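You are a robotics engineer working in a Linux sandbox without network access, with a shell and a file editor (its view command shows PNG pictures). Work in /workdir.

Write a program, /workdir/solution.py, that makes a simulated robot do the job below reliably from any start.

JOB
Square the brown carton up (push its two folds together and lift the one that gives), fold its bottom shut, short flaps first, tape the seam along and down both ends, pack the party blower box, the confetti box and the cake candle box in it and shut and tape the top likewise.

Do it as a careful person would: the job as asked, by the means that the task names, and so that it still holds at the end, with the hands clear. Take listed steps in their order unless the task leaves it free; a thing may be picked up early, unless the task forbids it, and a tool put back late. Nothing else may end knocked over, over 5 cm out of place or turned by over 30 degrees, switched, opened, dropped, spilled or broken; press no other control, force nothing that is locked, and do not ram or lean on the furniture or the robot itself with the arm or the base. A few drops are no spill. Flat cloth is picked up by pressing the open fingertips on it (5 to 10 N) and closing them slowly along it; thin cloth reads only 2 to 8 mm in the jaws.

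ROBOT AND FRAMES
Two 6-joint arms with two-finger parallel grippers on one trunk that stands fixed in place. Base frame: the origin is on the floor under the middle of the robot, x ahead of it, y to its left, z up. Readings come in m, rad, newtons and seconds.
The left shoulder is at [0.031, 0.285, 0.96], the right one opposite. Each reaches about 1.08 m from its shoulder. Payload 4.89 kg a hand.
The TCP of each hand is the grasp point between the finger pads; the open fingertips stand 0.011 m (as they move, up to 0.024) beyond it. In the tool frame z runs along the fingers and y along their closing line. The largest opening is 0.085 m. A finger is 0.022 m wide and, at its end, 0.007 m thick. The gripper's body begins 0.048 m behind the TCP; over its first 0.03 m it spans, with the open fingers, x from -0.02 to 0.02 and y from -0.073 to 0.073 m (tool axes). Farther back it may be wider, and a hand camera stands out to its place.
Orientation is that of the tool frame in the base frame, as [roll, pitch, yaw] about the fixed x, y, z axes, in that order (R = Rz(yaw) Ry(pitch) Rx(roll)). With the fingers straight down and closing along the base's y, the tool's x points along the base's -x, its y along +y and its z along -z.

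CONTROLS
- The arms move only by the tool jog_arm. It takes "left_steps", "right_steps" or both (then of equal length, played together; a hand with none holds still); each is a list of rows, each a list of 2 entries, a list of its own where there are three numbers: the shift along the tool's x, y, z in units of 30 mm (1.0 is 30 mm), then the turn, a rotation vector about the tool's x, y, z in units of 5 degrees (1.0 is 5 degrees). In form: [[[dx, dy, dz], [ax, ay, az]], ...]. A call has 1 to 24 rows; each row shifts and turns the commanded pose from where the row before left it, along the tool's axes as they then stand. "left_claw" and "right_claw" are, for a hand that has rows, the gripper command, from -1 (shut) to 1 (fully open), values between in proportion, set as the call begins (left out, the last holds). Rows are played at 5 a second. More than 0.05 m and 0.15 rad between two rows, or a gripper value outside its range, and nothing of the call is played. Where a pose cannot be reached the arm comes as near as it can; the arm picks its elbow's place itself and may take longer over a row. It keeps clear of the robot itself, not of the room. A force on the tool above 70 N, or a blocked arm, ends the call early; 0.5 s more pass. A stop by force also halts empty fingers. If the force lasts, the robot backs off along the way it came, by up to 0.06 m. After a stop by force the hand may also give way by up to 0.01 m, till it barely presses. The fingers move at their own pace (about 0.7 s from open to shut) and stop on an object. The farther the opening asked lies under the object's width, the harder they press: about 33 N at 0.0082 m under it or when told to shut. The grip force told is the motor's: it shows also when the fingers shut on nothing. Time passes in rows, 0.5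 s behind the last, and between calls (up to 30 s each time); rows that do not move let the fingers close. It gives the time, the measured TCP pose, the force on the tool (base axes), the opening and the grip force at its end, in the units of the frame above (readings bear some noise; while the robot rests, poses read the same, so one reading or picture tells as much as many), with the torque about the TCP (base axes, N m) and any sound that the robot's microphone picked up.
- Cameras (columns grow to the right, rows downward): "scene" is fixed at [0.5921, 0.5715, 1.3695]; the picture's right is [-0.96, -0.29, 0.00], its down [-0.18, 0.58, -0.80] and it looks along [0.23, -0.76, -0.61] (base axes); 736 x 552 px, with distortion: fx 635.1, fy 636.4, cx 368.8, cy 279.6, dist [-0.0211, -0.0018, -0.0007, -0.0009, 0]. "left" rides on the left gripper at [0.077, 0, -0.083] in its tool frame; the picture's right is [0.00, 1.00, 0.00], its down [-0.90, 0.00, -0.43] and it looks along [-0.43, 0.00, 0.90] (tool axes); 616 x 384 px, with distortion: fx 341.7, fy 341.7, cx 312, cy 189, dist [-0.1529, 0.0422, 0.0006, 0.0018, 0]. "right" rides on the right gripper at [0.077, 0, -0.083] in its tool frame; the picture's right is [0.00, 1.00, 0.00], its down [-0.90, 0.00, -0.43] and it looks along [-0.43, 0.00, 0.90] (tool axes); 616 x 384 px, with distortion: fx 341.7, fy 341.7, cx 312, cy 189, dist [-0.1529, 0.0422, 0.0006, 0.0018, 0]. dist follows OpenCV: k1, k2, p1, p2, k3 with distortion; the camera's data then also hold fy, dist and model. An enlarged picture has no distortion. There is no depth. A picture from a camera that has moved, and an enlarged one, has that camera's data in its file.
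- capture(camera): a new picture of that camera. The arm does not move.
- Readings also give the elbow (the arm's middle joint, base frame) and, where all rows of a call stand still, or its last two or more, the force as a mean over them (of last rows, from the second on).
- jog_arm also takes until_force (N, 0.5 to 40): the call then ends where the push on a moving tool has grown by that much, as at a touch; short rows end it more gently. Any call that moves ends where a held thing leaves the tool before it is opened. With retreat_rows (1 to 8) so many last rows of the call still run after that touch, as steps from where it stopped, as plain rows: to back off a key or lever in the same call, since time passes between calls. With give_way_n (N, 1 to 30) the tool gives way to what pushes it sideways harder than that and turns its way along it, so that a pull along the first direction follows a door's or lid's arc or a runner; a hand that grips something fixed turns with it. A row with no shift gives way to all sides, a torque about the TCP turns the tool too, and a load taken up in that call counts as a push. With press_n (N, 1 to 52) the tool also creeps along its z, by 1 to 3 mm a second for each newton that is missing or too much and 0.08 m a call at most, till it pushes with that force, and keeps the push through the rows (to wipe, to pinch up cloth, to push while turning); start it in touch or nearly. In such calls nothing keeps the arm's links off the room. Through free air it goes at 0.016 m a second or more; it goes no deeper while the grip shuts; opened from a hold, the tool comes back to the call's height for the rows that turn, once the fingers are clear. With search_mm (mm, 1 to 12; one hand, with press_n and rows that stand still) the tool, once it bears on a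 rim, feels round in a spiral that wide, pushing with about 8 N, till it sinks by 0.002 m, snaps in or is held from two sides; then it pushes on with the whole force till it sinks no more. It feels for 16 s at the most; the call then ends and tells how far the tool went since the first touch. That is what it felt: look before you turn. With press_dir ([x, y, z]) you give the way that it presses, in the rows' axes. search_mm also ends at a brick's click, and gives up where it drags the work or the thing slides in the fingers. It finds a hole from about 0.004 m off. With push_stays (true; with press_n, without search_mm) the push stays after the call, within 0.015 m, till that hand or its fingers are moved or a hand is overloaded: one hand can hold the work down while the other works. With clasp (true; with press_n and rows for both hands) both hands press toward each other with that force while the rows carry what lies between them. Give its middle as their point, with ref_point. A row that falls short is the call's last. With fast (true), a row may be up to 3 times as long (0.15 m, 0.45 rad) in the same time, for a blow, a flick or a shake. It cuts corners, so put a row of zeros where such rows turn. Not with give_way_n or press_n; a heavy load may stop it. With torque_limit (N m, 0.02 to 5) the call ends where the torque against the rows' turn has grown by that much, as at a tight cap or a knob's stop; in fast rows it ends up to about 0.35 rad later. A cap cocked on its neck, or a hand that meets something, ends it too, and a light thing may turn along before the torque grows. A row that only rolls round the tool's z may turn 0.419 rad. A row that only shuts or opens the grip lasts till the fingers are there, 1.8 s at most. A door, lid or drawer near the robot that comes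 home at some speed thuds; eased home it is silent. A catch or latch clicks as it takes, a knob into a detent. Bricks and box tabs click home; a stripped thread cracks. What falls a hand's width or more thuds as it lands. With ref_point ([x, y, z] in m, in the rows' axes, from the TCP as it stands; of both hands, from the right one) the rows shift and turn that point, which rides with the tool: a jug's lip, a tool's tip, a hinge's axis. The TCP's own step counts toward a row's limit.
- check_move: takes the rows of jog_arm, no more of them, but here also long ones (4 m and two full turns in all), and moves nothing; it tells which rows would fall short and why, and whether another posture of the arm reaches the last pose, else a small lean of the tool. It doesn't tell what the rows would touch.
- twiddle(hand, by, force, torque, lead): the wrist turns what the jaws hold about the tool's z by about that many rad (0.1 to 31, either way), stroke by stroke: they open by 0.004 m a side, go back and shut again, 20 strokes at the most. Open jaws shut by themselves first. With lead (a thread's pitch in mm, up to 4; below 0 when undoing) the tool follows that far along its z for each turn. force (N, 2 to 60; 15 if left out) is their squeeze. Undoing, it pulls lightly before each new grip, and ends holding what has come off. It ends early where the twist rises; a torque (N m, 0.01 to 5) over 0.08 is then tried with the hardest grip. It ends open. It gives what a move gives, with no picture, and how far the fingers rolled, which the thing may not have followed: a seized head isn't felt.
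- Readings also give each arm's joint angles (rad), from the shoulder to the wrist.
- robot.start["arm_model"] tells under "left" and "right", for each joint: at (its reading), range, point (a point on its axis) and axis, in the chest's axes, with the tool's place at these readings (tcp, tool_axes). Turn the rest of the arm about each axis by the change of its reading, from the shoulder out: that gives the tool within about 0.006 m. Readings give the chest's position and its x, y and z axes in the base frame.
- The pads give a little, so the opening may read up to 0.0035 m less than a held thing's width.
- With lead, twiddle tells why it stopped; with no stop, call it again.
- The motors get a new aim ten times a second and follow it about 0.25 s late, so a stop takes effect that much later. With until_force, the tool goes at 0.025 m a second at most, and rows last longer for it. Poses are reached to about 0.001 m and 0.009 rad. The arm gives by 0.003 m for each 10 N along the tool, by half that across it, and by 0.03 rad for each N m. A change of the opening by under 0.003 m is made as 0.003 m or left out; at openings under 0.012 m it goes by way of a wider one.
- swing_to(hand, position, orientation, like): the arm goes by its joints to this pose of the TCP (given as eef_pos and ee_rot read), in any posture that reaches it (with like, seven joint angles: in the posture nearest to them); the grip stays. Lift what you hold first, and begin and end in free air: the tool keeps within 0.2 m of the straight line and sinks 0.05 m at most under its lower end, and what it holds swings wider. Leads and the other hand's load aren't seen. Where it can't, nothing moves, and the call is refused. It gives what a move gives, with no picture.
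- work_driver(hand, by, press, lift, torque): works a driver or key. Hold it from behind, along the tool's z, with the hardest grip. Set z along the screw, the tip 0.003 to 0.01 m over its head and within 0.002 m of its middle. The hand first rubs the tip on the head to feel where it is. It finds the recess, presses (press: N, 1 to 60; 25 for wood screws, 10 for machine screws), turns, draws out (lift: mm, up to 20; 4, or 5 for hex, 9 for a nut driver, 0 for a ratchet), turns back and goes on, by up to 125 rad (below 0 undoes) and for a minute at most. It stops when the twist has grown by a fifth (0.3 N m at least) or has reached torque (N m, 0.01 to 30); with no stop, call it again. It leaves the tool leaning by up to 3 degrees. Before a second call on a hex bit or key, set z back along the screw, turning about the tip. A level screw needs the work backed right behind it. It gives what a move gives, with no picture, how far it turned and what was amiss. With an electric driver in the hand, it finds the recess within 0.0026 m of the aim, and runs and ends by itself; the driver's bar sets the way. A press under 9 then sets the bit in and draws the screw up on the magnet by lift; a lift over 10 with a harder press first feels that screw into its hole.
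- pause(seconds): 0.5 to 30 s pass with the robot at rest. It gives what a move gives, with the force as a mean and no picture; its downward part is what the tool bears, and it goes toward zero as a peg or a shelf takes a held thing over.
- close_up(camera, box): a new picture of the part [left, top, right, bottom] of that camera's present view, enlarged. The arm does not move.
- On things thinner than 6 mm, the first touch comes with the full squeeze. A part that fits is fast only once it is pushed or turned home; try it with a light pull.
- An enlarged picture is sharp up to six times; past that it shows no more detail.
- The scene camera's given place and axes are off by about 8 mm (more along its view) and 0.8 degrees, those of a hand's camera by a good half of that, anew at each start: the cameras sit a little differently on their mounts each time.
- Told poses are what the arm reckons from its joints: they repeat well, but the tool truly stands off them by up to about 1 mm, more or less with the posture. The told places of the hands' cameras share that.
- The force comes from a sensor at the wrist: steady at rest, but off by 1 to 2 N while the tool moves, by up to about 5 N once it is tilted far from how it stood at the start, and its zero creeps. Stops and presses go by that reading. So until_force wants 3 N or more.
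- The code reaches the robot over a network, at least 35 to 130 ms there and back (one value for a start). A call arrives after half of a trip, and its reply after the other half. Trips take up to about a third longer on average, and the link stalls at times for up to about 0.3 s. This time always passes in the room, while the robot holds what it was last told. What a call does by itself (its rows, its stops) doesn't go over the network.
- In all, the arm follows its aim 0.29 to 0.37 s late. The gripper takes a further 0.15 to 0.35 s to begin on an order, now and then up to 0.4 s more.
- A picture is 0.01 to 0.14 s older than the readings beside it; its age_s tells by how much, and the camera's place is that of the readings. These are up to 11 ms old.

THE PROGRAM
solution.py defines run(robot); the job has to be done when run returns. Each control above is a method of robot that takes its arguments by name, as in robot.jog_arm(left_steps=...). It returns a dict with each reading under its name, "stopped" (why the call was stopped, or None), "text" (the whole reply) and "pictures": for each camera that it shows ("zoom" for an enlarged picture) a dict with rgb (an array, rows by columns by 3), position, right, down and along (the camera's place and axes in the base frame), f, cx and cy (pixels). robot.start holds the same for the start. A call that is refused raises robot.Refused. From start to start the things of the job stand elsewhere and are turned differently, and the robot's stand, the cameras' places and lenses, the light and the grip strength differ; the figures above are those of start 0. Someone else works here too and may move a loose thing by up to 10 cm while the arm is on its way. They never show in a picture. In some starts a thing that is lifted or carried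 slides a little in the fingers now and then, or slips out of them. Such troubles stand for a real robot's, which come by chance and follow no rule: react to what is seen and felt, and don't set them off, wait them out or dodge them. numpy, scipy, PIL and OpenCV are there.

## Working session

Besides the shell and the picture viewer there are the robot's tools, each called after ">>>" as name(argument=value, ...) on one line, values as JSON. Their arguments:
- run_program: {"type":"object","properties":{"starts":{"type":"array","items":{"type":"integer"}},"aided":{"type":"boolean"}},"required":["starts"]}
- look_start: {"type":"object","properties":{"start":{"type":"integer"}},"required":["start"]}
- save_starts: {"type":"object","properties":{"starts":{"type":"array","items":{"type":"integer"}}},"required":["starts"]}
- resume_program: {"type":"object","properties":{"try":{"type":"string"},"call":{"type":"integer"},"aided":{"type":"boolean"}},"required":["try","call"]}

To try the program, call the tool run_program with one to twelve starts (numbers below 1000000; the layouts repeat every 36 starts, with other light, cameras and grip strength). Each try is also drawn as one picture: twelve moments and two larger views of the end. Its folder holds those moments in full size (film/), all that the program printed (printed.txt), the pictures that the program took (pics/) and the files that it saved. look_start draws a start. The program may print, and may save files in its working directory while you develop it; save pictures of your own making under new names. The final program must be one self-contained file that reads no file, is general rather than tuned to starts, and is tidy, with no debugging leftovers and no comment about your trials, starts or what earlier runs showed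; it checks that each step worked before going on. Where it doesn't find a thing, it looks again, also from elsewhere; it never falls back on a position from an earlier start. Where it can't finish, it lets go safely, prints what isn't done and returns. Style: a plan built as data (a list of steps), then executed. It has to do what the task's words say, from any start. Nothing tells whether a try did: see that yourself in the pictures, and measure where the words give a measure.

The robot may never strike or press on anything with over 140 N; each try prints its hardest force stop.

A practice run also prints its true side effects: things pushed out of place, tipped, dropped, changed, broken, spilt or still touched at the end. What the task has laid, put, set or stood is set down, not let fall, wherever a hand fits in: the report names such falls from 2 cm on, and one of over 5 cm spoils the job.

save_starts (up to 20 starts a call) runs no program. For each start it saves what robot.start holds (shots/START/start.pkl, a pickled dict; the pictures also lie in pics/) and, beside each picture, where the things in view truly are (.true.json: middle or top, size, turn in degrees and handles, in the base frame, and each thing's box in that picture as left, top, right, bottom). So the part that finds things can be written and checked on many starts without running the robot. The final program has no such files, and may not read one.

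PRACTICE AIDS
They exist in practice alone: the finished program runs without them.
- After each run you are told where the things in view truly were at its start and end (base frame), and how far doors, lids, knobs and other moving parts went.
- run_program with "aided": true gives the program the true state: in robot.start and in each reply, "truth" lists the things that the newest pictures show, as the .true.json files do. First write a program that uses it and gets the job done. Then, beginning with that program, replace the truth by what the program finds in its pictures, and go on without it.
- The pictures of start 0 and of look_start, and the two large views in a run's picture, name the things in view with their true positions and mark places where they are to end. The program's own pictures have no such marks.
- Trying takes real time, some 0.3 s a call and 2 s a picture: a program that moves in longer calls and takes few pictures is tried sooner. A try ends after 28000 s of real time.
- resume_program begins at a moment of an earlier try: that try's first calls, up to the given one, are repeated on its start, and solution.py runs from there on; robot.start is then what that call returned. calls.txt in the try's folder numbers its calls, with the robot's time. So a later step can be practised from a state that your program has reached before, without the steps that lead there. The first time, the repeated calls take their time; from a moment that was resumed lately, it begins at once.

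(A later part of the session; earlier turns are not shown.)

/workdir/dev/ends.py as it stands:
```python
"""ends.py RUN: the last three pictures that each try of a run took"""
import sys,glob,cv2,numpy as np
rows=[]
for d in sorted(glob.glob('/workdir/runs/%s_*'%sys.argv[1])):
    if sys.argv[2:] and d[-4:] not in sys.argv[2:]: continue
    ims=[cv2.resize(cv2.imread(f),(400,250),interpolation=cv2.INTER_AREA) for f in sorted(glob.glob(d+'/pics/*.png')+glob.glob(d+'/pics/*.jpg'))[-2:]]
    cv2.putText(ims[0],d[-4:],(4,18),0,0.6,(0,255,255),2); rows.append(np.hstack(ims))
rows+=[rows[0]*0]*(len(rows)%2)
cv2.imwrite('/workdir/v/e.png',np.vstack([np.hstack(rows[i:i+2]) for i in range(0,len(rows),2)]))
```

>>> run_program(starts=[1133,1136,1137,1138,1139,1140,1141,1142,1143,1144,1145,1146])

```text
start 1133: the program ran to its end; ended at 1067 s after 434 calls; force stops 0; side effects: none; picture: runs/073_start1133/film.png
truly, at the start (base frame, m): brown carton middle [0.816, -0.034, 0.742], turned -105.0 degrees; party blower box middle [0.802, 0.274, 0.768], turned -158.0 degrees; brown carton inside top [0.773, -0.022, 0.818], turned -105.0 degrees; confetti box middle [0.839, 0.187, 0.767], turned -154.0 degrees; cake candle box middle [0.764, 0.362, 0.763], turned -158.0 degrees; brown carton back bottom flap middle [0.691, -0.156, 0.751], turned to 0.0 degrees (shut 90.0, open 0.0); brown carton back wall middle [0.777, -0.178, 0.751], turned to 178.0 degrees (shut 90.0, open 0.0); brown carton back top flap middle [0.863, -0.201, 0.751], turned to 0.0 degrees (shut 90.0, open 0.0); brown carton front bottom flap middle [0.73, -0.011, 0.742], turned to 0.0 degrees (shut 90.0, open 0.0); order board middle [0.802, 0.274, 0.745], turned -157.0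 degrees; red tape gun middle [0.842, -0.453, 0.769], turned -13.0 degrees; brown carton left bottom flap middle [0.743, 0.022, 0.748], turned to 0.0 degrees (shut 90.0, open 0.0); brown carton left wall middle [0.825, 0.0, 0.748], turned to 2.0 degrees (shut 90.0, open 0.0); brown carton front top flap middle [0.902, -0.056, 0.742], turned to 0.0 degrees (shut 90.0, open 0.0); brown carton left top flap middle [0.907, -0.021, 0.748], turned to 0.0 degrees (shut 90.0, open 0.0); carton leaflet middle [1.083, -0.109, 0.873], turned -92.0 degrees
truly, at the end (base frame, m): brown carton middle [0.748, -0.14, 0.792], turned -39.0 degrees; brown carton back top flap middle [0.679, -0.233, 0.843], turned to 90.3 degrees (shut 90.0, open 0.0); brown carton back wall middle [0.655, -0.263, 0.792], turned to 91.7 degrees (shut 90.0, open 0.0)
truly, parts that move: brown carton back bottom flap turns from 90 (shut) to 0 (open) degrees: 0 at the start, -9.4 to 90.4 on the way, 90 at the end; brown carton back wall turns from 90 (shut) to 0 (open) degrees: 178 at the start, 45 to 178 on the way, 91.7 at the end; brown carton back top flap turns from 90 (shut) to 0 (open) degrees: 0 at the start, -65.4 to 90.3 on the way, 90.3 at the end; brown carton front bottom flap turns from 90 (shut) to 0 (open) degrees: 0 at the start, 0 to 90.4 on the way, 90 at the end; brown carton left bottom flap turns from 90 (shut) to 0 (open) degrees: 0 at the start, 0 to 160.4 on the way, 89.7 at the end; brown carton left wall turns from 90 (shut) to 0 (open) degrees: 2 at the start, 2 to 135 on the way, 88.3 at the end; brown carton front top flap turns from 90 (shut) to 0 (open) degrees: 0 at the start, -68.1 to 90.3 on the way, 90.3 at the end; brown carton left top flap turns from 90 (shut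) to 0 (open) degrees: 0 at the start, -1 to 165 on the way, 90 at the end
The carton is packed and taped.

start 1136: the program ran to its end; ended at 2119 s after 869 calls; force stops 0; side effects: none; picture: runs/073_start1136/film.png
truly, at the start (base frame, m): brown carton middle [0.738, -0.211, 0.742], turned -103.0 degrees; party blower box middle [0.758, 0.067, 0.768], turned -95.0 degrees; brown carton inside top [0.695, -0.2, 0.818], turned -103.0 degrees; confetti box middle [0.853, 0.062, 0.767], turned -91.0 degrees; cake candle box middle [0.663, 0.072, 0.763], turned -95.0 degrees; brown carton back bottom flap middle [0.618, -0.336, 0.751], turned to 0.0 degrees (shut 90.0, open 0.0); brown carton right bottom flap middle [0.613, -0.371, 0.744], turned to -0.0 degrees (shut 90.0, open 0.0); order board middle [0.758, 0.067, 0.745], turned -93.0 degrees; brown carton back wall middle [0.704, -0.357, 0.751], turned to 178.0 degrees (shut 90.0, open 0.0); brown carton right wall middle [0.696, -0.391, 0.744], turned to 2.0 degrees (shut 90.0, open 0.0); brown carton front bottom flap middle [0.652, -0.19, 0.742], turned to 0.0 degrees (shut 90.0, open 0.0); brown carton left bottom flap middle [0.664, -0.157, 0.748], turned to 0.0 degrees (shut 90.0, open 0.0); brown carton back top flap middle [0.791, -0.377, 0.751], turned to 0.0 degrees (shut 90.0, open 0.0); brown carton right top flap middle [0.779, -0.41, 0.744], turned to -0.0 degrees (shut 90.0, open 0.0); brown carton left wall middle [0.746, -0.176, 0.748], turned to 2.0 degrees (shut 90.0, open 0.0); brown carton front top flap middle [0.825, -0.231, 0.742], turned to 0.0 degrees (shut 90.0, open 0.0)
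truly, at the end (base frame, m): brown carton middle [0.722, -0.11, 0.792], turned -38.0 degrees; brown carton back top flap middle [0.657, -0.205, 0.843], turned to 90.2 degrees (shut 90.0, open 0.0); brown carton back wall middle [0.633, -0.235, 0.792], turned to 92.6 degrees (shut 90.0, open 0.0)
truly, parts that move: brown carton back bottom flap turns from 90 (shut) to 0 (open) degrees: 0 at the start, -9.4 to 90.4 on the way, 90 at the end; brown carton right bottom flap turns from 90 (shut) to 0 (open) degrees: -0 at the start, -0 to 172 on the way, 89.7 at the end; brown carton back wall turns from 90 (shut) to 0 (open) degrees: 178 at the start, 45 to 178 on the way, 92.6 at the end; brown carton right wall turns from 90 (shut) to 0 (open) degrees: 2 at the start, 2 to 135 on the way, 87.4 at the end; brown carton front bottom flap turns from 90 (shut) to 0 (open) degrees: 0 at the start, -1.4 to 90.4 on the way, 90 at the end; brown carton left bottom flap turns from 90 (shut) to 0 (open) degrees: 0 at the start, 0 to 159.9 on the way, 89.7 at the end; brown carton back top flap turns from 90 (shut) to 0 (open) degrees: 0 at the start, -65.1 to 90.3 on the way, 90.2 at the end; brown carton right top flap turns from 90 (shut) to 0 (open) degrees: -0 at the start, -0 to 166.2 on the way, 90 at the end
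Setback while trying to tape the bottom: the tape gun has slipped out of the fingers.
Setback while trying to tape the bottom: the tape gun has slipped out of the fingers.
Setback while trying to tape the bottom: the tape gun has slipped out of the fingers.
Setback while trying to tape the top: the tape gun has slipped out of the fingers.
Setback while trying to tape the top: the tape gun has swivelled in the fingers.
The carton is packed and taped.

start 1137: the program ran to its end; ended at 957 s after 387 calls; force stops 0; side effects: none; picture: runs/073_start1137/film.png
truly, at the start (base frame, m): brown carton middle [0.754, -0.229, 0.742], turned -107.0 degrees; party blower box middle [0.796, 0.134, 0.768], turned 10.0 degrees; brown carton inside top [0.712, -0.216, 0.818], turned -107.0 degrees; confetti box middle [0.777, 0.227, 0.767], turned 14.0 degrees; cake candle box middle [0.815, 0.041, 0.763], turned 10.0 degrees; brown carton back wall middle [0.711, -0.372, 0.751], turned to 178.0 degrees (shut 90.0, open 0.0); brown carton back bottom flap middle [0.626, -0.347, 0.751], turned to 0.0 degrees (shut 90.0, open 0.0); brown carton back top flap middle [0.796, -0.398, 0.751], turned to 0.0 degrees (shut 90.0, open 0.0); brown carton front bottom flap middle [0.669, -0.203, 0.742], turned to 0.0 degrees (shut 90.0, open 0.0); brown carton left wall middle [0.765, -0.195, 0.748], turned to 2.0 degrees (shut 90.0, open 0.0); brown carton left bottom flap middle [0.683, -0.171, 0.748], turned to 0.0 degrees (shut 90.0, open 0.0); brown carton front top flap middle [0.839, -0.255, 0.742], turned to 0.0 degrees (shut 90.0, open 0.0); brown carton left top flap middle [0.846, -0.22, 0.748], turned to 0.0 degrees (shut 90.0, open 0.0);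 order board middle [0.796, 0.134, 0.745], turned 12.0 degrees; carton leaflet middle [1.043, -0.292, 0.873], turned -91.0 degrees; red tape gun middle [0.827, -0.603, 0.769], turned -6.0 degrees
truly, at the end (base frame, m): brown carton middle [0.751, -0.134, 0.792], turned -39.0 degrees; brown carton back top flap middle [0.684, -0.228, 0.843], turned to 90.2 degrees (shut 90.0, open 0.0); brown carton back wall middle [0.66, -0.258, 0.792], turned to 92.6 degrees (shut 90.0, open 0.0)
truly, parts that move: brown carton back wall turns from 90 (shut) to 0 (open) degrees: 178 at the start, 45 to 178 on the way, 92.6 at the end; brown carton back bottom flap turns from 90 (shut) to 0 (open) degrees: 0 at the start, -9.6 to 90.4 on the way, 90 at the end; brown carton back top flap turns from 90 (shut) to 0 (open) degrees: 0 at the start, -65.3 to 90.3 on the way, 90.2 at the end; brown carton front bottom flap turns from 90 (shut) to 0 (open) degrees: 0 at the start, -1.2 to 90.3 on the way, 90 at the end; brown carton left wall turns from 90 (shut) to 0 (open) degrees: 2 at the start, 2 to 135 on the way, 87.4 at the end; brown carton left bottom flap turns from 90 (shut) to 0 (open) degrees: 0 at the start, 0 to 160.5 on the way, 89.7 at the end; brown carton front top flap turns from 90 (shut) to 0 (open) degrees: 0 at the start, -64.7 to 90.4 on the way, 90.3 at the end; brown carton left top flap turns from 90 (shut) to 0 (open) degrees: 0 at the start, -0.9 to 162.7 on the way, 90 at the end
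The carton is packed and taped.

start 1138: the program ran to its end; ended at 1019 s after 426 calls; force stops 0; side effects: none; picture: runs/073_start1138/film.png
truly, at the start (base frame, m): brown carton middle [0.782, -0.195, 0.742], turned -79.0 degrees; party blower box middle [0.829, 0.119, 0.768], turned 163.0 degrees; brown carton inside top [0.738, -0.204, 0.818], turned -79.0 degrees; confetti box middle [0.803, 0.028, 0.767], turned 167.0 degrees; cake candle box middle [0.854, 0.211, 0.763], turned 163.0 degrees; order board middle [0.829, 0.119, 0.745], turned 164.0 degrees; brown carton back bottom flap middle [0.724, -0.359, 0.751], turned to 0.0 degrees (shut 90.0, open 0.0); brown carton front bottom flap middle [0.694, -0.212, 0.742], turned to 0.0 degrees (shut 90.0, open 0.0); brown carton right bottom flap middle [0.735, -0.393, 0.744], turned to -0.0 degrees (shut 90.0, open 0.0); brown carton left bottom flap middle [0.691, -0.177, 0.748], turned to 0.0 degrees (shut 90.0, open 0.0); brown carton back wall middle [0.811, -0.342, 0.751], turned to 178.0 degrees (shut 90.0, open 0.0); brown carton right wall middle [0.818, -0.377, 0.744], turned to 2.0 degrees (shut 90.0, open 0.0); brown carton left wall middle [0.775, -0.161, 0.748], turned to 2.0 degrees (shut 90.0, open 0.0); brown carton left top flap middle [0.858, -0.144, 0.748], turned to 0.0 degrees (shut 90.0, open 0.0); brown carton back top flap middle [0.898, -0.324, 0.751], turned to 0.0 degrees (shut 90.0, open 0.0)
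truly, at the end (base frame, m): brown carton middle [0.778, -0.141, 0.792], turned -39.0 degrees; brown carton back top flap middle [0.708, -0.233, 0.843], turned to 90.3 degrees (shut 90.0, open 0.0)
truly, parts that move: brown carton back bottom flap turns from 90 (shut) to 0 (open) degrees: 0 at the start, -9.2 to 90.5 on the way, 90 at the end; brown carton front bottom flap turns from 90 (shut) to 0 (open) degrees: 0 at the start, 0 to 90.5 on the way, 90 at the end; brown carton right bottom flap turns from 90 (shut) to 0 (open) degrees: -0 at the start, -0 to 172 on the way, 89.7 at the end; brown carton left bottom flap turns from 90 (shut) to 0 (open) degrees: 0 at the start, 0 to 160.9 on the way, 89.7 at the end; brown carton back wall turns from 90 (shut) to 0 (open) degrees: 178 at the start, 45 to 178 on the way, 91 at the end; brown carton right wall turns from 90 (shut) to 0 (open) degrees: 2 at the start, 2 to 135 on the way, 89 at the end; brown carton left wall turns from 90 (shut) to 0 (open) degrees: 2 at the start, 2 to 135 on the way, 89 at the end; brown carton left top flap turns from 90 (shut) to 0 (open) degrees: 0 at the start, -1 to 164.5 on the way, 90 at the end
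The carton is packed and taped.

start 1139: the program ran to its end; ended at 1006 s after 424 calls; force stops 0; side effects: none; picture: runs/073_start1139/film.png
truly, at the start (base frame, m): brown carton middle [0.84, -0.215, 0.742], turned -98.0 degrees; party blower box middle [0.847, 0.101, 0.768], turned 126.0 degrees; brown carton inside top [0.796, -0.208, 0.818], turned -98.0 degrees; confetti box middle [0.771, 0.043, 0.767], turned 130.0 degrees; cake candle box middle [0.922, 0.159, 0.763], turned 126.0 degrees; brown carton back bottom flap middle [0.731, -0.351, 0.751], turned to 0.0 degrees (shut 90.0, open 0.0); brown carton right bottom flap middle [0.73, -0.386, 0.744], turned to -0.0 degrees (shut 90.0, open 0.0); brown carton front bottom flap middle [0.752, -0.202, 0.742], turned to 0.0 degrees (shut 90.0, open 0.0); brown carton back wall middle [0.819, -0.363, 0.751], turned to 178.0 degrees (shut 90.0, open 0.0); brown carton left bottom flap middle [0.761, -0.168, 0.748], turned to 0.0 degrees (shut 90.0, open 0.0); brown carton right wall middle [0.814, -0.398, 0.744], turned to 2.0 degrees (shut 90.0, open 0.0); brown carton left wall middle [0.845, -0.18, 0.748], turned to 2.0 degrees (shut 90.0, open 0.0); order board middle [0.847, 0.101, 0.745], turned 127.0 degrees; brown carton back top flap middle [0.907, -0.376, 0.751], turned to 0.0 degrees (shut 90.0, open 0.0); brown carton right top flap middle [0.898, -0.41, 0.744], turned to -0.0 degrees (shut 90.0, open 0.0); brown carton front top flap middle [0.928, -0.227, 0.742], turned to 0.0 degrees (shut 90.0, open 0.0)
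truly, at the end (base frame, m): brown carton middle [0.778, -0.139, 0.792], turned -39.0 degrees; brown carton back top flap middle [0.709, -0.231, 0.843], turned to 90.3 degrees (shut 90.0, open 0.0)
truly, parts that move: brown carton back bottom flap turns from 90 (shut) to 0 (open) degrees: 0 at the start, -9.3 to 90.4 on the way, 90 at the end; brown carton right bottom flap turns from 90 (shut) to 0 (open) degrees: -0 at the start, -0 to 172 on the way, 89.7 at the end; brown carton front bottom flap turns from 90 (shut) to 0 (open) degrees: 0 at the start, -1.5 to 90.4 on the way, 90 at the end; brown carton back wall turns from 90 (shut) to 0 (open) degrees: 178 at the start, 45 to 178 on the way, 91.4 at the end; brown carton left bottom flap turns from 90 (shut) to 0 (open) degrees: 0 at the start, 0 to 159.7 on the way, 89.7 at the end; brown carton right wall turns from 90 (shut) to 0 (open) degrees: 2 at the start, 2 to 135 on the way, 88.6 at the end; brown carton left wall turns from 90 (shut) to 0 (open) degrees: 2 at the start, 2 to 135 on the way, 88.6 at the end; brown carton back top flap turns from 90 (shut) to 0 (open) degrees: 0 at the start, -65.8 to 90.4 on the way, 90.3 at the end
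The carton is packed and taped.

start 1140: the program ran to its end; ended at 1003 s after 424 calls; force stops 0; side effects: none; picture: runs/073_start1140/film.png
truly, at the start (base frame, m): brown carton middle [0.823, -0.202, 0.742], turned -115.0 degrees; party blower box middle [0.806, 0.138, 0.768], turned -56.0 degrees; brown carton inside top [0.783, -0.183, 0.818], turned -115.0 degrees; confetti box middle [0.884, 0.193, 0.767], turned -52.0 degrees; cake candle box middle [0.729, 0.083, 0.763], turned -56.0 degrees; brown carton back bottom flap middle [0.679, -0.301, 0.751], turned to 0.0 degrees (shut 90.0, open 0.0); brown carton right bottom flap middle [0.668, -0.334, 0.744], turned to -0.0 degrees (shut 90.0, open 0.0); brown carton back wall middle [0.76, -0.338, 0.751], turned to 178.0 degrees (shut 90.0, open 0.0); brown carton front bottom flap middle [0.742, -0.165, 0.742], turned to 0.0 degrees (shut 90.0, open 0.0); brown carton left bottom flap middle [0.761, -0.134, 0.748], turned to 0.0 degrees (shut 90.0, open 0.0); brown carton back top flap middle [0.841, -0.375, 0.751], turned to 0.0 degrees (shut 90.0, open 0.0); brown carton left wall middle [0.838, -0.17, 0.748], turned to 2.0 degrees (shut 90.0, open 0.0); brown carton front top flap middle [0.904, -0.239, 0.742], turned to 0.0 degrees (shut 90.0, open 0.0); brown carton left top flap middle [0.915, -0.206, 0.748], turned to 0.0 degrees (shut 90.0, open 0.0); red tape gun middle [0.805, -0.551, 0.769], turned 2.0 degrees
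truly, at the end (base frame, m): brown carton middle [0.744, -0.145, 0.792], turned -38.0 degrees; brown carton back top flap middle [0.677, -0.239, 0.843], turned to 90.3 degrees (shut 90.0, open 0.0); brown carton back wall middle [0.653, -0.269, 0.792], turned to 91.9 degrees (shut 90.0, open 0.0)
truly, parts that move: brown carton back bottom flap turns from 90 (shut) to 0 (open) degrees: 0 at the start, -9.3 to 90.4 on the way, 90 at the end; brown carton right bottom flap turns from 90 (shut) to 0 (open) degrees: -0 at the start, -0 to 172 on the way, 89.8 at the end; brown carton back wall turns from 90 (shut) to 0 (open) degrees: 178 at the start, 45 to 178 on the way, 91.9 at the end; brown carton front bottom flap turns from 90 (shut) to 0 (open) degrees: 0 at the start, -1.5 to 90.3 on the way, 90 at the end; brown carton left bottom flap turns from 90 (shut) to 0 (open) degrees: 0 at the start, 0 to 159.6 on the way, 89.7 at the end; brown carton back top flap turns from 90 (shut) to 0 (open) degrees: 0 at the start, -65.2 to 90.3 on the way, 90.3 at the end; brown carton left wall turns from 90 (shut) to 0 (open) degrees: 2 at the start, 2 to 135 on the way, 88.1 at the end; brown carton front top flap turns from 90 (shut) to 0 (open) degrees: 0 at the start, -64.6 to 90.4 on the way, 90.3 at the end
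The carton is packed and taped.

start 1141: the program ran to its end; ended at 1110 s after 471 calls; force stops 0; side effects: none; picture: runs/073_start1141/film.png
truly, at the start (base frame, m): brown carton middle [0.727, -0.205, 0.742], turned -102.0 degrees; party blower box middle [0.756, 0.089, 0.768], turned 178.0 degrees; brown carton inside top [0.683, -0.195, 0.818], turned -102.0 degrees; confetti box middle [0.756, -0.006, 0.767], turned -178.0 degrees; cake candle box middle [0.757, 0.184, 0.763], turned 178.0 degrees; brown carton back bottom flap middle [0.608, -0.332, 0.751], turned to 0.0 degrees (shut 90.0, open 0.0); brown carton right bottom flap middle [0.604, -0.367, 0.744], turned to -0.0 degrees (shut 90.0, open 0.0); brown carton back wall middle [0.695, -0.351, 0.751], turned to 178.0 degrees (shut 90.0, open 0.0); brown carton right wall middle [0.687, -0.385, 0.744], turned to 2.0 degrees (shut 90.0, open 0.0); brown carton front bottom flap middle [0.64, -0.185, 0.742], turned to 0.0 degrees (shut 90.0, open 0.0); brown carton left bottom flap middle [0.652, -0.152, 0.748], turned to 0.0 degrees (shut 90.0, open 0.0); brown carton back top flap middle [0.781, -0.37, 0.751], turned to 0.0 degrees (shut 90.0, open 0.0); brown carton right top flap middle [0.77, -0.404, 0.744], turned to -0.0 degrees (shut 90.0, open 0.0); brown carton left wall middle [0.735, -0.17, 0.748], turned to 2.0 degrees (shut 90.0, open 0.0); brown carton front top flap middle [0.814, -0.224, 0.742], turned to 0.0 degrees (shut 90.0, open 0.0); order board middle [0.756, 0.089, 0.745], turned 179.0 degrees
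truly, at the end (base frame, m): brown carton middle [0.738, -0.146, 0.792], turned -38.0 degrees; brown carton back top flap middle [0.672, -0.241, 0.843], turned to 90.3 degrees (shut 90.0, open 0.0); brown carton back wall middle [0.649, -0.271, 0.792], turned to 92.6 degrees (shut 90.0, open 0.0)
truly, parts that move: brown carton back bottom flap turns from 90 (shut) to 0 (open) degrees: 0 at the start, -9.4 to 90.4 on the way, 90 at the end; brown carton right bottom flap turns from 90 (shut) to 0 (open) degrees: -0 at the start, -0 to 170.9 on the way, 89.7 at the end; brown carton back wall turns from 90 (shut) to 0 (open) degrees: 178 at the start, 45 to 178 on the way, 92.6 at the end; brown carton right wall turns from 90 (shut) to 0 (open) degrees: 2 at the start, 2 to 135 on the way, 87.4 at the end; brown carton front bottom flap turns from 90 (shut) to 0 (open) degrees: 0 at the start, -0.6 to 90.3 on the way, 90 at the end; brown carton left bottom flap turns from 90 (shut) to 0 (open) degrees: 0 at the start, 0 to 161.4 on the way, 89.7 at the end; brown carton back top flap turns from 90 (shut) to 0 (open) degrees: 0 at the start, -65 to 90.3 on the way, 90.3 at the end; brown carton right top flap turns from 90 (shut) to 0 (open) degrees: -0 at the start, -0 to 165.9 on the way, 90 at the end
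Setback while trying to tape the bottom: the tape gun has slipped out of the fingers.
Setback while trying to tape the top: the tape gun has slipped out of the fingers.
The carton is packed and taped.

start 1142: the program ran to its end; ended at 987 s after 402 calls; force stops 0; side effects: none; picture: runs/073_start1142/film.png
truly, at the start (base frame, m): brown carton middle [0.733, -0.124, 0.742], turned -75.0 degrees; party blower box middle [0.724, 0.199, 0.768], turned -32.0 degrees; brown carton inside top [0.69, -0.135, 0.818], turned -75.0 degrees; confetti box middle [0.771, 0.281, 0.767], turned -28.0 degrees; cake candle box middle [0.677, 0.116, 0.763], turned -32.0 degrees; brown carton back bottom flap middle [0.686, -0.291, 0.751], turned to 0.0 degrees (shut 90.0, open 0.0); brown carton back wall middle [0.772, -0.269, 0.751], turned to 178.0 degrees (shut 90.0, open 0.0); order board middle [0.724, 0.199, 0.745], turned -30.0 degrees; red tape gun middle [0.776, -0.526, 0.769], turned -3.0 degrees; brown carton front bottom flap middle [0.648, -0.147, 0.742], turned to 0.0 degrees (shut 90.0, open 0.0); brown carton back top flap middle [0.857, -0.246, 0.751], turned to 0.0 degrees (shut 90.0, open 0.0); brown carton left bottom flap middle [0.642, -0.112, 0.748], turned to 0.0 degrees (shut 90.0, open 0.0); brown carton left wall middle [0.724, -0.09, 0.748], turned to 2.0 degrees (shut 90.0, open 0.0); brown carton front top flap middle [0.819, -0.101, 0.742], turned to 0.0 degrees (shut 90.0, open 0.0); brown carton left top flap middle [0.807, -0.068, 0.748], turned to 0.0 degrees (shut 90.0, open 0.0)
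truly, at the end (base frame, m): brown carton middle [0.751, -0.141, 0.792], turned -38.0 degrees; brown carton back top flap middle [0.682, -0.235, 0.843], turned to 90.3 degrees (shut 90.0, open 0.0); brown carton back wall middle [0.659, -0.265, 0.792], turned to 91.4 degrees (shut 90.0, open 0.0)
truly, parts that move: brown carton back bottom flap turns from 90 (shut) to 0 (open) degrees: 0 at the start, -9.5 to 90.4 on the way, 90 at the end; brown carton back wall turns from 90 (shut) to 0 (open) degrees: 178 at the start, 45 to 178 on the way, 91.4 at the end; brown carton front bottom flap turns from 90 (shut) to 0 (open) degrees: 0 at the start, -1.5 to 90.4 on the way, 90 at the end; brown carton back top flap turns from 90 (shut) to 0 (open) degrees: 0 at the start, -65.4 to 90.3 on the way, 90.3 at the end; brown carton left bottom flap turns from 90 (shut) to 0 (open) degrees: 0 at the start, 0 to 160.6 on the way, 89.7 at the end; brown carton left wall turns from 90 (shut) to 0 (open) degrees: 2 at the start, 2 to 135 on the way, 88.6 at the end; brown carton front top flap turns from 90 (shut) to 0 (open) degrees: 0 at the start, -64.1 to 90.4 on the way, 90.3 at the end; brown carton left top flap turns from 90 (shut) to 0 (open) degrees: 0 at the start, -1 to 164.6 on the way, 90 at the end
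The carton is packed and taped.

start 1143: the program ran to its end; ended at 990 s after 401 calls; force stops 0; side effects: none; picture: runs/073_start1143/film.png
truly, at the start (base frame, m): brown carton middle [0.746, -0.157, 0.742], turned -109.0 degrees; party blower box middle [0.807, 0.18, 0.768], turned 57.0 degrees; brown carton inside top [0.704, -0.142, 0.818], turned -109.0 degrees; confetti box middle [0.726, 0.229, 0.767], turned 61.0 degrees; cake candle box middle [0.889, 0.131, 0.763], turned 57.0 degrees; brown carton back wall middle [0.698, -0.299, 0.751], turned to 178.0 degrees (shut 90.0, open 0.0); brown carton back bottom flap middle [0.613, -0.27, 0.751], turned to 0.0 degrees (shut 90.0, open 0.0); brown carton right bottom flap middle [0.606, -0.304, 0.744], turned to -0.0 degrees (shut 90.0, open 0.0); brown carton back top flap middle [0.782, -0.327, 0.751], turned to 0.0 degrees (shut 90.0, open 0.0); brown carton front bottom flap middle [0.662, -0.128, 0.742], turned to 0.0 degrees (shut 90.0, open 0.0); red tape gun middle [0.778, -0.54, 0.769], turned 12.0 degrees; brown carton left wall middle [0.757, -0.123, 0.748], turned to 2.0 degrees (shut 90.0, open 0.0); brown carton front top flap middle [0.83, -0.185, 0.742], turned to 0.0 degrees (shut 90.0, open 0.0); brown carton left bottom flap middle [0.677, -0.096, 0.748], turned to 0.0 degrees (shut 90.0, open 0.0); brown carton left top flap middle [0.838, -0.151, 0.748], turned to 0.0 degrees (shut 90.0, open 0.0); order board middle [0.807, 0.18, 0.745], turned 59.0 degrees
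truly, at the end (base frame, m): brown carton middle [0.75, -0.138, 0.792], turned -39.0 degrees; brown carton back top flap middle [0.681, -0.231, 0.843], turned to 90.3 degrees (shut 90.0, open 0.0); brown carton back wall middle [0.657, -0.261, 0.792], turned to 91.5 degrees (shut 90.0, open 0.0)
truly, parts that move: brown carton back wall turns from 90 (shut) to 0 (open) degrees: 178 at the start, 45 to 178 on the way, 91.5 at the end; brown carton back bottom flap turns from 90 (shut) to 0 (open) degrees: 0 at the start, -9.3 to 90.5 on the way, 90 at the end; brown carton right bottom flap turns from 90 (shut) to 0 (open) degrees: -0 at the start, -0 to 172 on the way, 89.7 at the end; brown carton back top flap turns from 90 (shut) to 0 (open) degrees: 0 at the start, -64.9 to 90.3 on the way, 90.3 at the end; brown carton front bottom flap turns from 90 (shut) to 0 (open) degrees: 0 at the start, -1.3 to 90.4 on the way, 90 at the end; brown carton left wall turns from 90 (shut) to 0 (open) degrees: 2 at the start, 2 to 135 on the way, 88.5 at the end; brown carton front top flap turns from 90 (shut) to 0 (open) degrees: 0 at the start, -65 to 90.3 on the way, 90.3 at the end; brown carton left bottom flap turns from 90 (shut) to 0 (open) degrees: 0 at the start, 0 to 159.1 on the way, 89.7 at the end
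The carton is packed and taped.

start 1144: the program ran to its end; ended at 1026 s after 441 calls; force stops 0; side effects: none; picture: runs/073_start1144/film.png
truly, at the start (base frame, m): brown carton middle [0.816, -0.183, 0.742], turned -82.0 degrees; party blower box middle [0.768, 0.211, 0.768], turned 0.0 degrees; brown carton inside top [0.772, -0.189, 0.818], turned -82.0 degrees; confetti box middle [0.765, 0.306, 0.767], turned 4.0 degrees; cake candle box middle [0.771, 0.116, 0.763], turned 0.0 degrees; brown carton left bottom flap middle [0.727, -0.16, 0.748], turned to 0.0 degrees (shut 90.0, open 0.0); brown carton front bottom flap middle [0.728, -0.195, 0.742], turned to 0.0 degrees (shut 90.0, open 0.0); brown carton back bottom flap middle [0.749, -0.344, 0.751], turned to 0.0 degrees (shut 90.0, open 0.0); order board middle [0.768, 0.211, 0.745], turned 2.0 degrees; brown carton left wall middle [0.812, -0.148, 0.748], turned to 2.0 degrees (shut 90.0, open 0.0); brown carton right bottom flap middle [0.758, -0.378, 0.744], turned to -0.0 degrees (shut 90.0, open 0.0)
truly, at the end (base frame, m): brown carton middle [0.751, -0.142, 0.792], turned -39.0 degrees; brown carton back top flap middle [0.68, -0.234, 0.843], turned to 90.3 degrees (shut 90.0, open 0.0); brown carton back wall middle [0.656, -0.263, 0.792], turned to 90.9 degrees (shut 90.0, open 0.0)
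truly, parts that move: brown carton left bottom flap turns from 90 (shut) to 0 (open) degrees: 0 at the start, 0 to 159.1 on the way, 89.7 at the end; brown carton front bottom flap turns from 90 (shut) to 0 (open) degrees: 0 at the start, 0 to 90.5 on the way, 90 at the end; brown carton back bottom flap turns from 90 (shut) to 0 (open) degrees: 0 at the start, -9.5 to 90.4 on the way, 90 at the end; brown carton left wall turns from 90 (shut) to 0 (open) degrees: 2 at the start, 2 to 135 on the way, 89.1 at the end; brown carton right bottom flap turns from 90 (shut) to 0 (open) degrees: -0 at the start, -0 to 172 on the way, 89.7 at the end; brown carton left top flap turns from 90 (shut) to 0 (open) degrees: 0 at the start, -1 to 162.9 on the way, 90 at the end; brown carton front top flap turns from 90 (shut) to 0 (open) degrees: 0 at the start, -64.7 to 90.3 on the way, 90.3 at the end; brown carton right wall turns from 90 (shut) to 0 (open) degrees: 2 at the start, 2 to 135 on the way, 89.1 at the end
Setback while trying to pack the confetti box: the confetti box has slipped out of the fingers.
The carton is packed and taped.

start 1145: the program ran to its end; ended at 639 s after 283 calls; force stops 0; side effects: none; picture: runs/073_start1145/film.png
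truly, at the start (base frame, m): brown carton middle [0.88, -0.235, 0.742], turned -90.0 degrees; party blower box middle [0.877, 0.044, 0.768], turned -110.0 degrees; brown carton inside top [0.835, -0.235, 0.818], turned -90.0 degrees; confetti box middle [0.967, 0.015, 0.767], turned -106.0 degrees; cake candle box middle [0.787, 0.073, 0.763], turned -110.0 degrees; brown carton back bottom flap middle [0.791, -0.385, 0.751], turned to 0.0 degrees (shut 90.0, open 0.0); brown carton front bottom flap middle [0.791, -0.235, 0.742], turned to 0.0 degrees (shut 90.0, open 0.0); brown carton right bottom flap middle [0.795, -0.42, 0.744], turned to -0.0 degrees (shut 90.0, open 0.0); brown carton left bottom flap middle [0.795, -0.2, 0.748], turned to 0.0 degrees (shut 90.0, open 0.0); order board middle [0.877, 0.044, 0.745], turned -108.0 degrees; brown carton back wall middle [0.88, -0.385, 0.751], turned to 178.0 degrees (shut 90.0, open 0.0); brown carton right wall middle [0.88, -0.42, 0.744], turned to 2.0 degrees (shut 90.0, open 0.0); brown carton left wall middle [0.88, -0.2, 0.748], turned to 2.0 degrees (shut 90.0, open 0.0)
truly, at the end (base frame, m): brown carton middle [0.74, -0.275, 0.866], turned -39.0 degrees; party blower box middle [0.877, 0.044, 0.768], turned -110.0 degrees; brown carton inside top [0.788, -0.216, 0.911], turned -39.0 degrees; confetti box middle [0.967, 0.015, 0.767], turned -106.0 degrees; cake candle box middle [0.787, 0.073, 0.763], turned -110.0 degrees; brown carton front bottom flap middle [0.74, -0.275, 0.955], turned to 0.0 degrees (shut 90.0, open 0.0)
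truly, parts that move: brown carton back bottom flap turns from 90 (shut) to 0 (open) degrees: 0 at the start, -9.4 to 1 on the way, -0.4 at the end; brown carton front bottom flap turns from 90 (shut) to 0 (open) degrees: 0 at the start, 0 to 0 on the way, 0 at the end; brown carton right bottom flap turns from 90 (shut) to 0 (open) degrees: -0 at the start, -0 to -0 on the way, -0 at the end; brown carton left bottom flap turns from 90 (shut) to 0 (open) degrees: 0 at the start, 0 to 0.4 on the way, 0.4 at the end; brown carton back wall turns from 90 (shut) to 0 (open) degrees: 178 at the start, 45.2 to 178 on the way, 92.5 at the end; brown carton right wall turns from 90 (shut) to 0 (open) degrees: 2 at the start, 2 to 134.8 on the way, 87.5 at the end; brown carton left wall turns from 90 (shut) to 0 (open) degrees: 2 at the start, 2 to 134.8 on the way, 87.5 at the end; brown carton left top flap turns from 90 (shut) to 0 (open) degrees: 0 at the start, -0.9 to 0 on the way, -0.9 at the end
Setback while trying to fold the bottom's short flaps: the right hand cannot reach where it has to go.
Setback while trying to fold the bottom's short flaps: the right hand cannot reach where it has to go.
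Setback while trying to fold the bottom's short flaps: the right hand cannot reach where it has to go.
Setback while trying to fold the bottom's short flaps: the right hand cannot reach where it has to go.
Setback while trying to fold the bottom's short flaps: the right hand cannot reach where it has to go.
Setback while trying to fold the bottom's short flaps: the right hand cannot reach where it has to go.
Setback while trying to fold the bottom's short flaps: the right hand cannot reach where it has to go.
Setback while trying to fold the bottom's short flaps: the right hand cannot reach where it has to go.
Setback while trying to fold the bottom's short flaps: the right hand cannot reach where it has to go.
Not done: fold the bottom's short flaps; fold the bottom's long flaps; tape the bottom; put the tape gun back after the bottom; check the bottom's tape; tip the carton on its side; stand it on its bottom; spread the long flaps; pack the party blower box; pack the confetti box; pack the cake candle box; fold the top's short flaps; fold the top's long flaps; tape the top; put the tape gun back after the top; check the top's tape; take the hands away.

start 1146: the program ran to its end; ended at 1059 s after 422 calls; force stops 0; side effects: none; picture: runs/073_start1146/film.png
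truly, at the start (base frame, m): brown carton middle [0.878, -0.123, 0.742], turned -103.0 degrees; party blower box middle [0.81, 0.206, 0.768], turned -32.0 degrees; brown carton inside top [0.834, -0.113, 0.818], turned -103.0 degrees; confetti box middle [0.857, 0.288, 0.767], turned -28.0 degrees; cake candle box middle [0.762, 0.124, 0.763], turned -32.0 degrees; order board middle [0.81, 0.206, 0.745], turned -30.0 degrees; brown carton back bottom flap middle [0.758, -0.25, 0.751], turned to 0.0 degrees (shut 90.0, open 0.0); brown carton right bottom flap middle [0.755, -0.285, 0.744], turned to -0.0 degrees (shut 90.0, open 0.0); brown carton front bottom flap middle [0.791, -0.104, 0.742], turned to 0.0 degrees (shut 90.0, open 0.0); brown carton left bottom flap middle [0.802, -0.07, 0.748], turned to 0.0 degrees (shut 90.0, open 0.0); brown carton back wall middle [0.845, -0.269, 0.751], turned to 178.0 degrees (shut 90.0, open 0.0); brown carton right wall middle [0.837, -0.304, 0.744], turned to 2.0 degrees (shut 90.0, open 0.0)
truly, at the end (base frame, m): brown carton middle [0.782, -0.136, 0.792], turned -38.0 degrees
truly, parts that move: brown carton back bottom flap turns from 90 (shut) to 0 (open) degrees: 0 at the start, -9.5 to 90.5 on the way, 90 at the end; brown carton right bottom flap turns from 90 (shut) to 0 (open) degrees: -0 at the start, -0 to 171.9 on the way, 89.7 at the end; brown carton front bottom flap turns from 90 (shut) to 0 (open) degrees: 0 at the start, -0.4 to 90.4 on the way, 90 at the end; brown carton left bottom flap turns from 90 (shut) to 0 (open) degrees: 0 at the start, 0 to 158.7 on the way, 89.7 at the end; brown carton back wall turns from 90 (shut) to 0 (open) degrees: 178 at the start, 45 to 178 on the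 way, 91.4 at the end; brown carton right wall turns from 90 (shut) to 0 (open) degrees: 2 at the start, 2 to 135 on the way, 88.6 at the end; brown carton left wall turns from 90 (shut) to 0 (open) degrees: 2 at the start, 2 to 135 on the way, 88.6 at the end; brown carton left top flap turns from 90 (shut) to 0 (open) degrees: 0 at the start, -0.9 to 160.7 on the way, 90 at the end
The carton is packed and taped.
```

```bash
cd /workdir && ls -ld --time-style=full-iso runs/073_start11*/ | awk '{print $7,$9}' && python3 dev/ends.py 073 && sed -n 58,328p src/f_steps.py
```

```text
11:52:05.712774854 runs/073_start1133/
12:14:43.068839744 runs/073_start1136/
11:49:10.904766497 runs/073_start1137/
11:50:41.592770833 runs/073_start1138/
11:51:01.912771804 runs/073_start1139/
11:51:06.252772012 runs/073_start1140/
11:54:45.460782491 runs/073_start1141/
11:50:33.280770435 runs/073_start1142/
11:50:44.696770981 runs/073_start1143/
11:50:19.436769773 runs/073_start1144/
11:37:37.528733349 runs/073_start1145/
11:50:25.552770066 runs/073_start1146/

WORK_HEADING = 50.0
OPENED, STOOD_CORNER = 25.0, 53.0
PINCH_DEPTH = 0.012
TIP_HEADING, TIP_LEAN, TIP_PITCH = 30.0, 30.0, 50.0


def sides(poses):
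    """Turns a list of {hand: pose} into {hand: list of poses}."""
    return {hand: [pair[hand] for pair in poses] for hand in poses[0]}


def best_place(job, carton, places, room):
    """Of (x, y, heading, cost), the cheapest place that leaves this room beside the other things."""
    def cost(place):
        block = carton.at(flat_pose(*place[:3])).block
        gaps = [min(gap_between(block, thing) for thing in things) for things in (job.world.left_things(), job.world.right_things())]
        return place[3] + sum(200 * max(0.0, want - gap) ** 2 / want for want, gap in zip(room, gaps))
    return flat_pose(*min(places, key=cost)[:3])


def fold_pose(frame, way, y, z=0.0, lean=0.0):
    """The open fingers against the lying carton's left (way 1) or right (way -1) fold."""
    return frame @ aim((0, y, z + 0.003 + 0.011 * sin(lean)), (0, -way * sin(lean), -cos(lean)), (0, way, 0), fingertip(0.05))


def flat_place(job):
    """Where the flat carton leaves room for a hand at each fold, in reach of both."""
    world, fold, places = job.world, (LONG + SHORT) / 2 + 0.023, []
    for x, y, heading in product(np.arange(0.755, 0.84, 0.025), np.arange(-0.38, -0.09, 0.01), (0, -10, 10)):
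        frame = flat_pose(x, y, heading)
        left = [joints_for("left", fold_pose(frame, 1, fold - advance, 0, lean)) for advance, lean in ((0.055, 0), (0.11, 20))]
        if x > world.edge + 0.1 and all(angles is not None and angles[2] > 0.4 for angles in left):
            room = min(room_for_hand(fold_pose(frame, way, way * fold), world.left_things() + world.right_things()) for way in (1, -1))
            places.append((x, y, heading, abs(y + 0.25) + 2 * abs(x - 0.78) + 0.005 * abs(heading) + 20 * max(0.0, 0.02 - room)))
    return best_place(job, world.carton, places, (0.03, 0.03))


def lay_ready(job):
    """Slides the flat carton to where both hands can get at its folds."""
    arms, world = job.arms, job.world
    for _ in range(5):
        carton, goal = world.carton, flat_place(job)
        far, angle = apart(carton.frame, goal)
        if carton.corner > OPENED or (far < 0.015 and angle < 4):
            return

        def tips(frame, height):
            return {"left": aim(apply(frame, (-0.07, 0.14, height)), (0.3, -0.3, -1), (-1, 0, 0), fingertip(0) + 0.004),
                    "right": aim(apply(frame, (-0.02, -0.14, height)), (0, 0, -1), (-1, 0, 0), fingertip(0))}
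        for hand, pose in tips(carton.frame, 0.07).items():
            arms.travel(hand, pose, grip=0)
        arms.follow(**tips(carton.frame, 0.02))
        arms.push(11, 0.03, left=-UP, right=-UP)
        sunk = {hand: arms.aimed[hand][2, 3] - pose[2, 3] for hand, pose in tips(carton.frame, 0).items()}
        way = [tips(blend(carton.frame, goal, share), 0) for share in np.linspace(0, 1, 7)[1:]]
        arms.follow(step=0.012, rest=1, **{hand: [shift(z=sunk[hand]) @ pose for pose in poses] for hand, poses in sides(way).items()})
        arms.nudge(left=0.07 * UP, right=0.07 * UP)
        job.see_carton(carton.at(goal))
    raise Trouble("the flat carton does not come to lie ready")


def square_up(job):
    """Pushes the two folds together and lifts the one that gives till the walls stand square."""
    arms, carton = job.arms, job.world.carton
    if carton.corner > OPENED:
        return
    frame, across = carton.frame, carton.frame[:3, 1]
    fold = LONG / 2 + carton.skew + 0.011
    for hand, way in zip(HANDS, (1, -1)):
        arms.travel(hand, fold_pose(frame, way, way * (fold + 0.012), 0.1), grip=0.05)
    arms.approach(left=fold_pose(frame, 1, fold + 0.012), right=fold_pose(frame, -1, -fold - 0.012))
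    arms.push(7, 0.03, left=-across, right=across)
    left, right = (apply(inverse(frame), arms.pose(hand)[:3, 3])[1] for hand in HANDS)

    def folds(corner, squeeze):
        closed = SHORT * (1 - cos(corner))
        advance = min(closed, 0.08)
        return {"left": fold_pose(frame, 1, left - advance - squeeze, 0, np.clip((corner - 35) / 2, 0, 20)),
                "right": fold_pose(frame, -1, right + closed - advance + squeeze, SHORT * (sin(corner) - sin(carton.corner)))}
    arms.follow(step=0.008, **folds(carton.corner, 0.0145))
    rise = [(4, 0.0145), (7, 0.01), (11, 0.0065), (18, 0.0035), (30, 0.001)] + [(corner, 0) for corner in range(40, 91, 10)]
    arms.follow(step=0.008, swing=3.5, **sides([folds(*stage) for stage in rise if stage[0] > carton.corner]))
    back = [folds(corner, 0)["right"] for corner in range(80, 39, -10)]
    arms.follow(step=0.015, right=back + [shift(*-0.025 * across) @ back[-1], shift(*-0.035 * across + 0.08 * UP) @ back[-1]])
    arms.nudge(left=0.02 * across + 0.01 * UP)
    arms.nudge(left=0.05 * across + 0.16 * UP)
    floor = left - 0.011 - 0.08 - LONG / 2
    job.see_carton(carton.at(frame @ shift(y=floor - SHORT / 2 * cos(42)), corner=42.0))
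    if job.world.carton.corner <= OPENED:
        raise Trouble("the carton has not opened")


def pinch_pose(carton, lean=0.0, back=0.0):
    """The hand on the middle of the back wall's flap, leaning outward."""
    point = (carton.half_depth, -carton.skew, WALL / 2 + FLAP - PINCH_DEPTH + back)
    return carton.body @ aim(point, (-sin(lean), 0, -cos(lean)), (0, -1, 0))


def pinch(job, pose, free):
    """Takes the flap with the right hand, coming from a free pose."""
    arms = job.arms
    arms.travel("right", free, grip=0.055)
    arms.approach(right=pose)
    arms.take("right", 0, 0.0015, 0.014, "the flap")
    job.world.held.add("carton")


def let_go_of_flap(job):
    job.arms.release("right", 0.05)
    job.arms.follow(right=job.arms.aimed["right"] @ shift(z=-0.07))
    job.world.held.discard("carton")


def work_place(job):
    """Where the standing carton is in reach of both hands, clear of the other things and of a hand that takes a box."""
    world = job.world
    standing = replace(world.carton, corner=90.0, lying=False, flaps=(0.0,) * 4)
    x, places = max(0.7, world.edge + 0.1), []
    for y in np.arange(-0.32, -0.17, 0.01):
        spread = standing.at(flat_pose(x, y, WORK_HEADING), flaps=(-36.0, 0.0, -36.0, 0.0)).plates()
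        rooms = [max(room_for_hand(grip, spread) for grip in box_grips(name, box)[:2]) for name, box in world.boxes.items()]
        places.append((x, y, WORK_HEADING, abs(y + 0.2) + 5 * standing.sealed * max(0.0, 0.025 - min(rooms))))
    return best_place(job, standing, places, (0.035, 0.03))


def stand_up(job):
    """Takes the carton by its back wall's flap, the roof's as it lies, and stands it at the work place with that flap on top."""
    arms, world, carton = job.arms, job.world, job.world.carton
    goal = carton.at(work_place(job), lying=False, corner=max(carton.corner, STOOD_CORNER))

    def stands_there():
        far, angle = apart(world.carton.frame, goal.frame)
        return not world.carton.lying and far < 0.035 and angle < 12
    if stands_there():
        return
    lean = (16 if carton.sealed else 22) * carton.lying
    start = shift(z=0.004 * carton.lying) @ pinch_pose(carton, lean)
    pinch(job, start, shift(*0.06 * carton.body[:3, 2]) @ start)
    world.other_states = [goal]
    hand, half = inverse(carton.block.pose) @ pinch_pose(carton), carton.block.half

    def hanging(frame, pitch):
        """The hand's pose where the carton, tipped up by that much, hangs just clear of the things on the table."""
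        return frame @ shift(z=half[0] * cos(pitch) + half[2] * sin(pitch) + 0.03) @ turn(y=pitch - 90) @ hand
    midway, first = blend(carton.frame, replace(goal, heading=carton.heading).frame, 0.7), lean if carton.lying else 90
    way = [hanging(blend(carton.frame, midway, share), first + (90 - first) * share) for share in np.linspace(0, 1, 9)]
    arms.follow(step=0.02, swing=4.5, right=way + [shift(z=0.03) @ pinch_pose(goal)], rest=2)
    arms.follow(step=0.003, until=4, right=shift(z=-0.003) @ pinch_pose(goal))
    let_go_of_flap(job)
    job.see_carton(goal, carton)
    if not stands_there():
        raise Trouble("the carton does not stand at the work place")


def fork_pose(carton, back=0.0):
    """The left hand's open fingers astride the corner between the front wall and the left wall."""
    half = carton.corner / 2
    inward = np.array([sin(half), -cos(half), 0])
    depth = (0.015 * cos(half) - CARD / 2) / sin(half) - back
    point = np.array([-carton.half_depth, LONG / 2 + carton.skew, 0.02]) + depth * inward
    return carton.body @ aim(point, inward * sin(58) - UP * cos(58), -inward, fingertip(0.03) - 0.007)


def true_up(job):
    """Shears the standing carton past square so that it springs back to square."""
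    arms, farthest = job.arms, 130.0
    for _ in range(4):
        carton = job.world.carton
        if carton.corner > 85:
            return
        pinch(job, pinch_pose(carton), pinch_pose(carton, back=0.07))
        arms.travel("left", fork_pose(carton, 0.07), grip=0.03)
        arms.approach(left=fork_pose(carton, 0.008))

        def stages(start, end):
            return sides([{"left": fork_pose(replace(carton, corner=corner)),
                           "right": pinch_pose(replace(carton, corner=corner), back=0.002)}
                          for corner in np.linspace(start, end, 12)])
        arms.follow(step=0.012, rest=2, **stages(carton.corner, farthest))
        arms.follow(step=0.015, **stages(farthest, 90))
        arms.follow(left=fork_pose(replace(carton, corner=90.0), 0.08))
        let_go_of_flap(job)
        job.see_carton(replace(carton, corner=90.0))
        farthest = min(150.0, farthest + 1.3 * (90 - job.world.carton.corner))
    raise Trouble("the carton does not stay square")


# ---------------------------------------------------------------- folding the flaps

def flap_pose(carton, wall, fold, radius, lean, sway=0.0, face=1):
    """The shut fingertips on the outer (face 1) or inner (face -1) side of a flap that is folded so far."""
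    out = np.array([(-1, 0, 0), (0, 1, 0), (1, 0, 0), (0, -1, 0)][wall], float)
    hinge = out * SHORT / 2 + UP * carton.rim if wall in (FRONT, BACK) else out * LONG / 2 + UP * (carton.rim - 0.004)
    normal = face * (out * cos(fold) + UP * sin(fold))
    along = -UP - out * sin(lean) / cos(lean) - np.cross(UP, out) * sin(sway) / cos(sway)
    bulk = 0.002 + np.abs(normal @ aim((0, 0, 0), along, out)[:3, :2]) @ (0.01, 0.006)
    return carton.frame @ aim(hinge + radius * (UP * cos(fold) - out * sin(fold)) + bulk * normal, along, out, fingertip(0))


def sweep_flaps(job, pair, folds):
    """Brings both hands down to the first fold, takes them through the others and lifts them off."""
    arms = job.arms
    for hand, pose in pair(folds[0]).items():
        arms.travel(hand, pose @ shift(z=-0.045), grip=0)
    arms.approach(**pair(folds[0]))
    for start, end in zip(folds, folds[1:]):
        arms.follow(step=0.015, rest=1, **sides([pair(fold) for fold in np.linspace(start, end, 2 + int(abs(end - start) / 7))]))
    arms.follow(**{hand: arms.aimed[hand] @ shift(z=-0.05) for hand in HANDS})


def spread_long_flaps(job):
    """Bends both long flaps outward, so that the hand and its camera fit in between.

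    Holding the front one keeps the light carton in place.
    """
    arms = job.arms
    for farthest in ((-66, -70), (-72, -82)):
        carton = job.world.carton

        def pair(front, back):
            held = aim((0, 0, FLAP - PINCH_DEPTH), (0, -sin(12), -cos(12)), (0, 1, 0))
            return {"left": flap_pose(carton, BACK, back, 0.06, 20, 25, face=-1),
                    "right": carton.frame @ shift(-SHORT / 2, 0, carton.rim) @ turn(y=front) @ held}
        front, back = carton.flaps[FRONT], carton.flaps[BACK]
        first = pair(front, back + 22)
        pinch(job, first["right"], first["right"] @ shift(z=-0.06))
        arms.travel("left", first["left"] @ shift(z=-0.045), grip=0)
        arms.approach(left=first["left"])
        for start, end in (((front, back - 5), farthest), (farthest, (-32, -32))):
            arms.follow(step=0.015, swing=5, rest=1, **sides([pair(*folds) for folds in np.linspace(start, end, 9)]))
        arms.follow(left=arms.aimed["left"] @ shift(z=-0.06))
        let_go_of_flap(job)
        job.see_carton(replace(carton, flaps=(-33.0, carton.flaps[LEFT], -33.0, carton.flaps[RIGHT])))
        if max(job.world.carton.flaps[FRONT], job.world.carton.flaps[BACK]) < -20:
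            return
    raise Trouble("the long flaps do not stay spread")


def fold_short_flaps(job):
    """Folds both short flaps well into the carton, so that they spring back to level."""
    for deepest in (165, 172, 172):
        carton = job.world.carton

        def pair(fold):
            return {"left": flap_pose(carton, LEFT, fold, 0.058, np.clip(165 - fold, 5, 25)),
                    "right": flap_pose(carton, RIGHT, fold, 0.058, np.interp(fold, (20, 80, 130, 160), (3, 14, 14, 5)))}
        sweep_flaps(job, pair, (min(carton.flaps[LEFT], carton.flaps[RIGHT], 60) - 22, deepest, 70))
        job.see_carton(replace(carton, flaps=(carton.flaps[FRONT], 92.0, carton.flaps[BACK], 92.0)))
        if min(job.world.carton.flaps[LEFT], job.world.carton.flaps[RIGHT]) > 83:
            return
    raise Trouble("the short flaps do not stay down")


def fold_long_flaps(job):
    """Folds both long flaps down on the short ones; they spring half way back."""
    carton = job.world.carton

    def pair(fold):
        return {"left": flap_pose(carton, BACK, fold, 0.05, 25, 30), "right": flap_pose(carton, FRONT, fold, 0.05, 25)}
    sweep_flaps(job, pair, (min(carton.flaps[FRONT], carton.flaps[BACK]) - 24, 95, 30))
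    job.see_carton(replace(carton, flaps=(45.0, carton.flaps[LEFT], 45.0, carton.flaps[RIGHT])))
    if min(job.world.carton.flaps[FRONT], job.world.carton.flaps[BACK]) < 28:
        raise Trouble("the long flaps are not folded")


# ---------------------------------------------------------------- taping

TAPE_DOWN, GUN_LIFT = 0.058, 0.14
HANDLE_WIDTHS, ROLL_WIDTHS = (0.019, 0.028), (0.044, 0.062)
```

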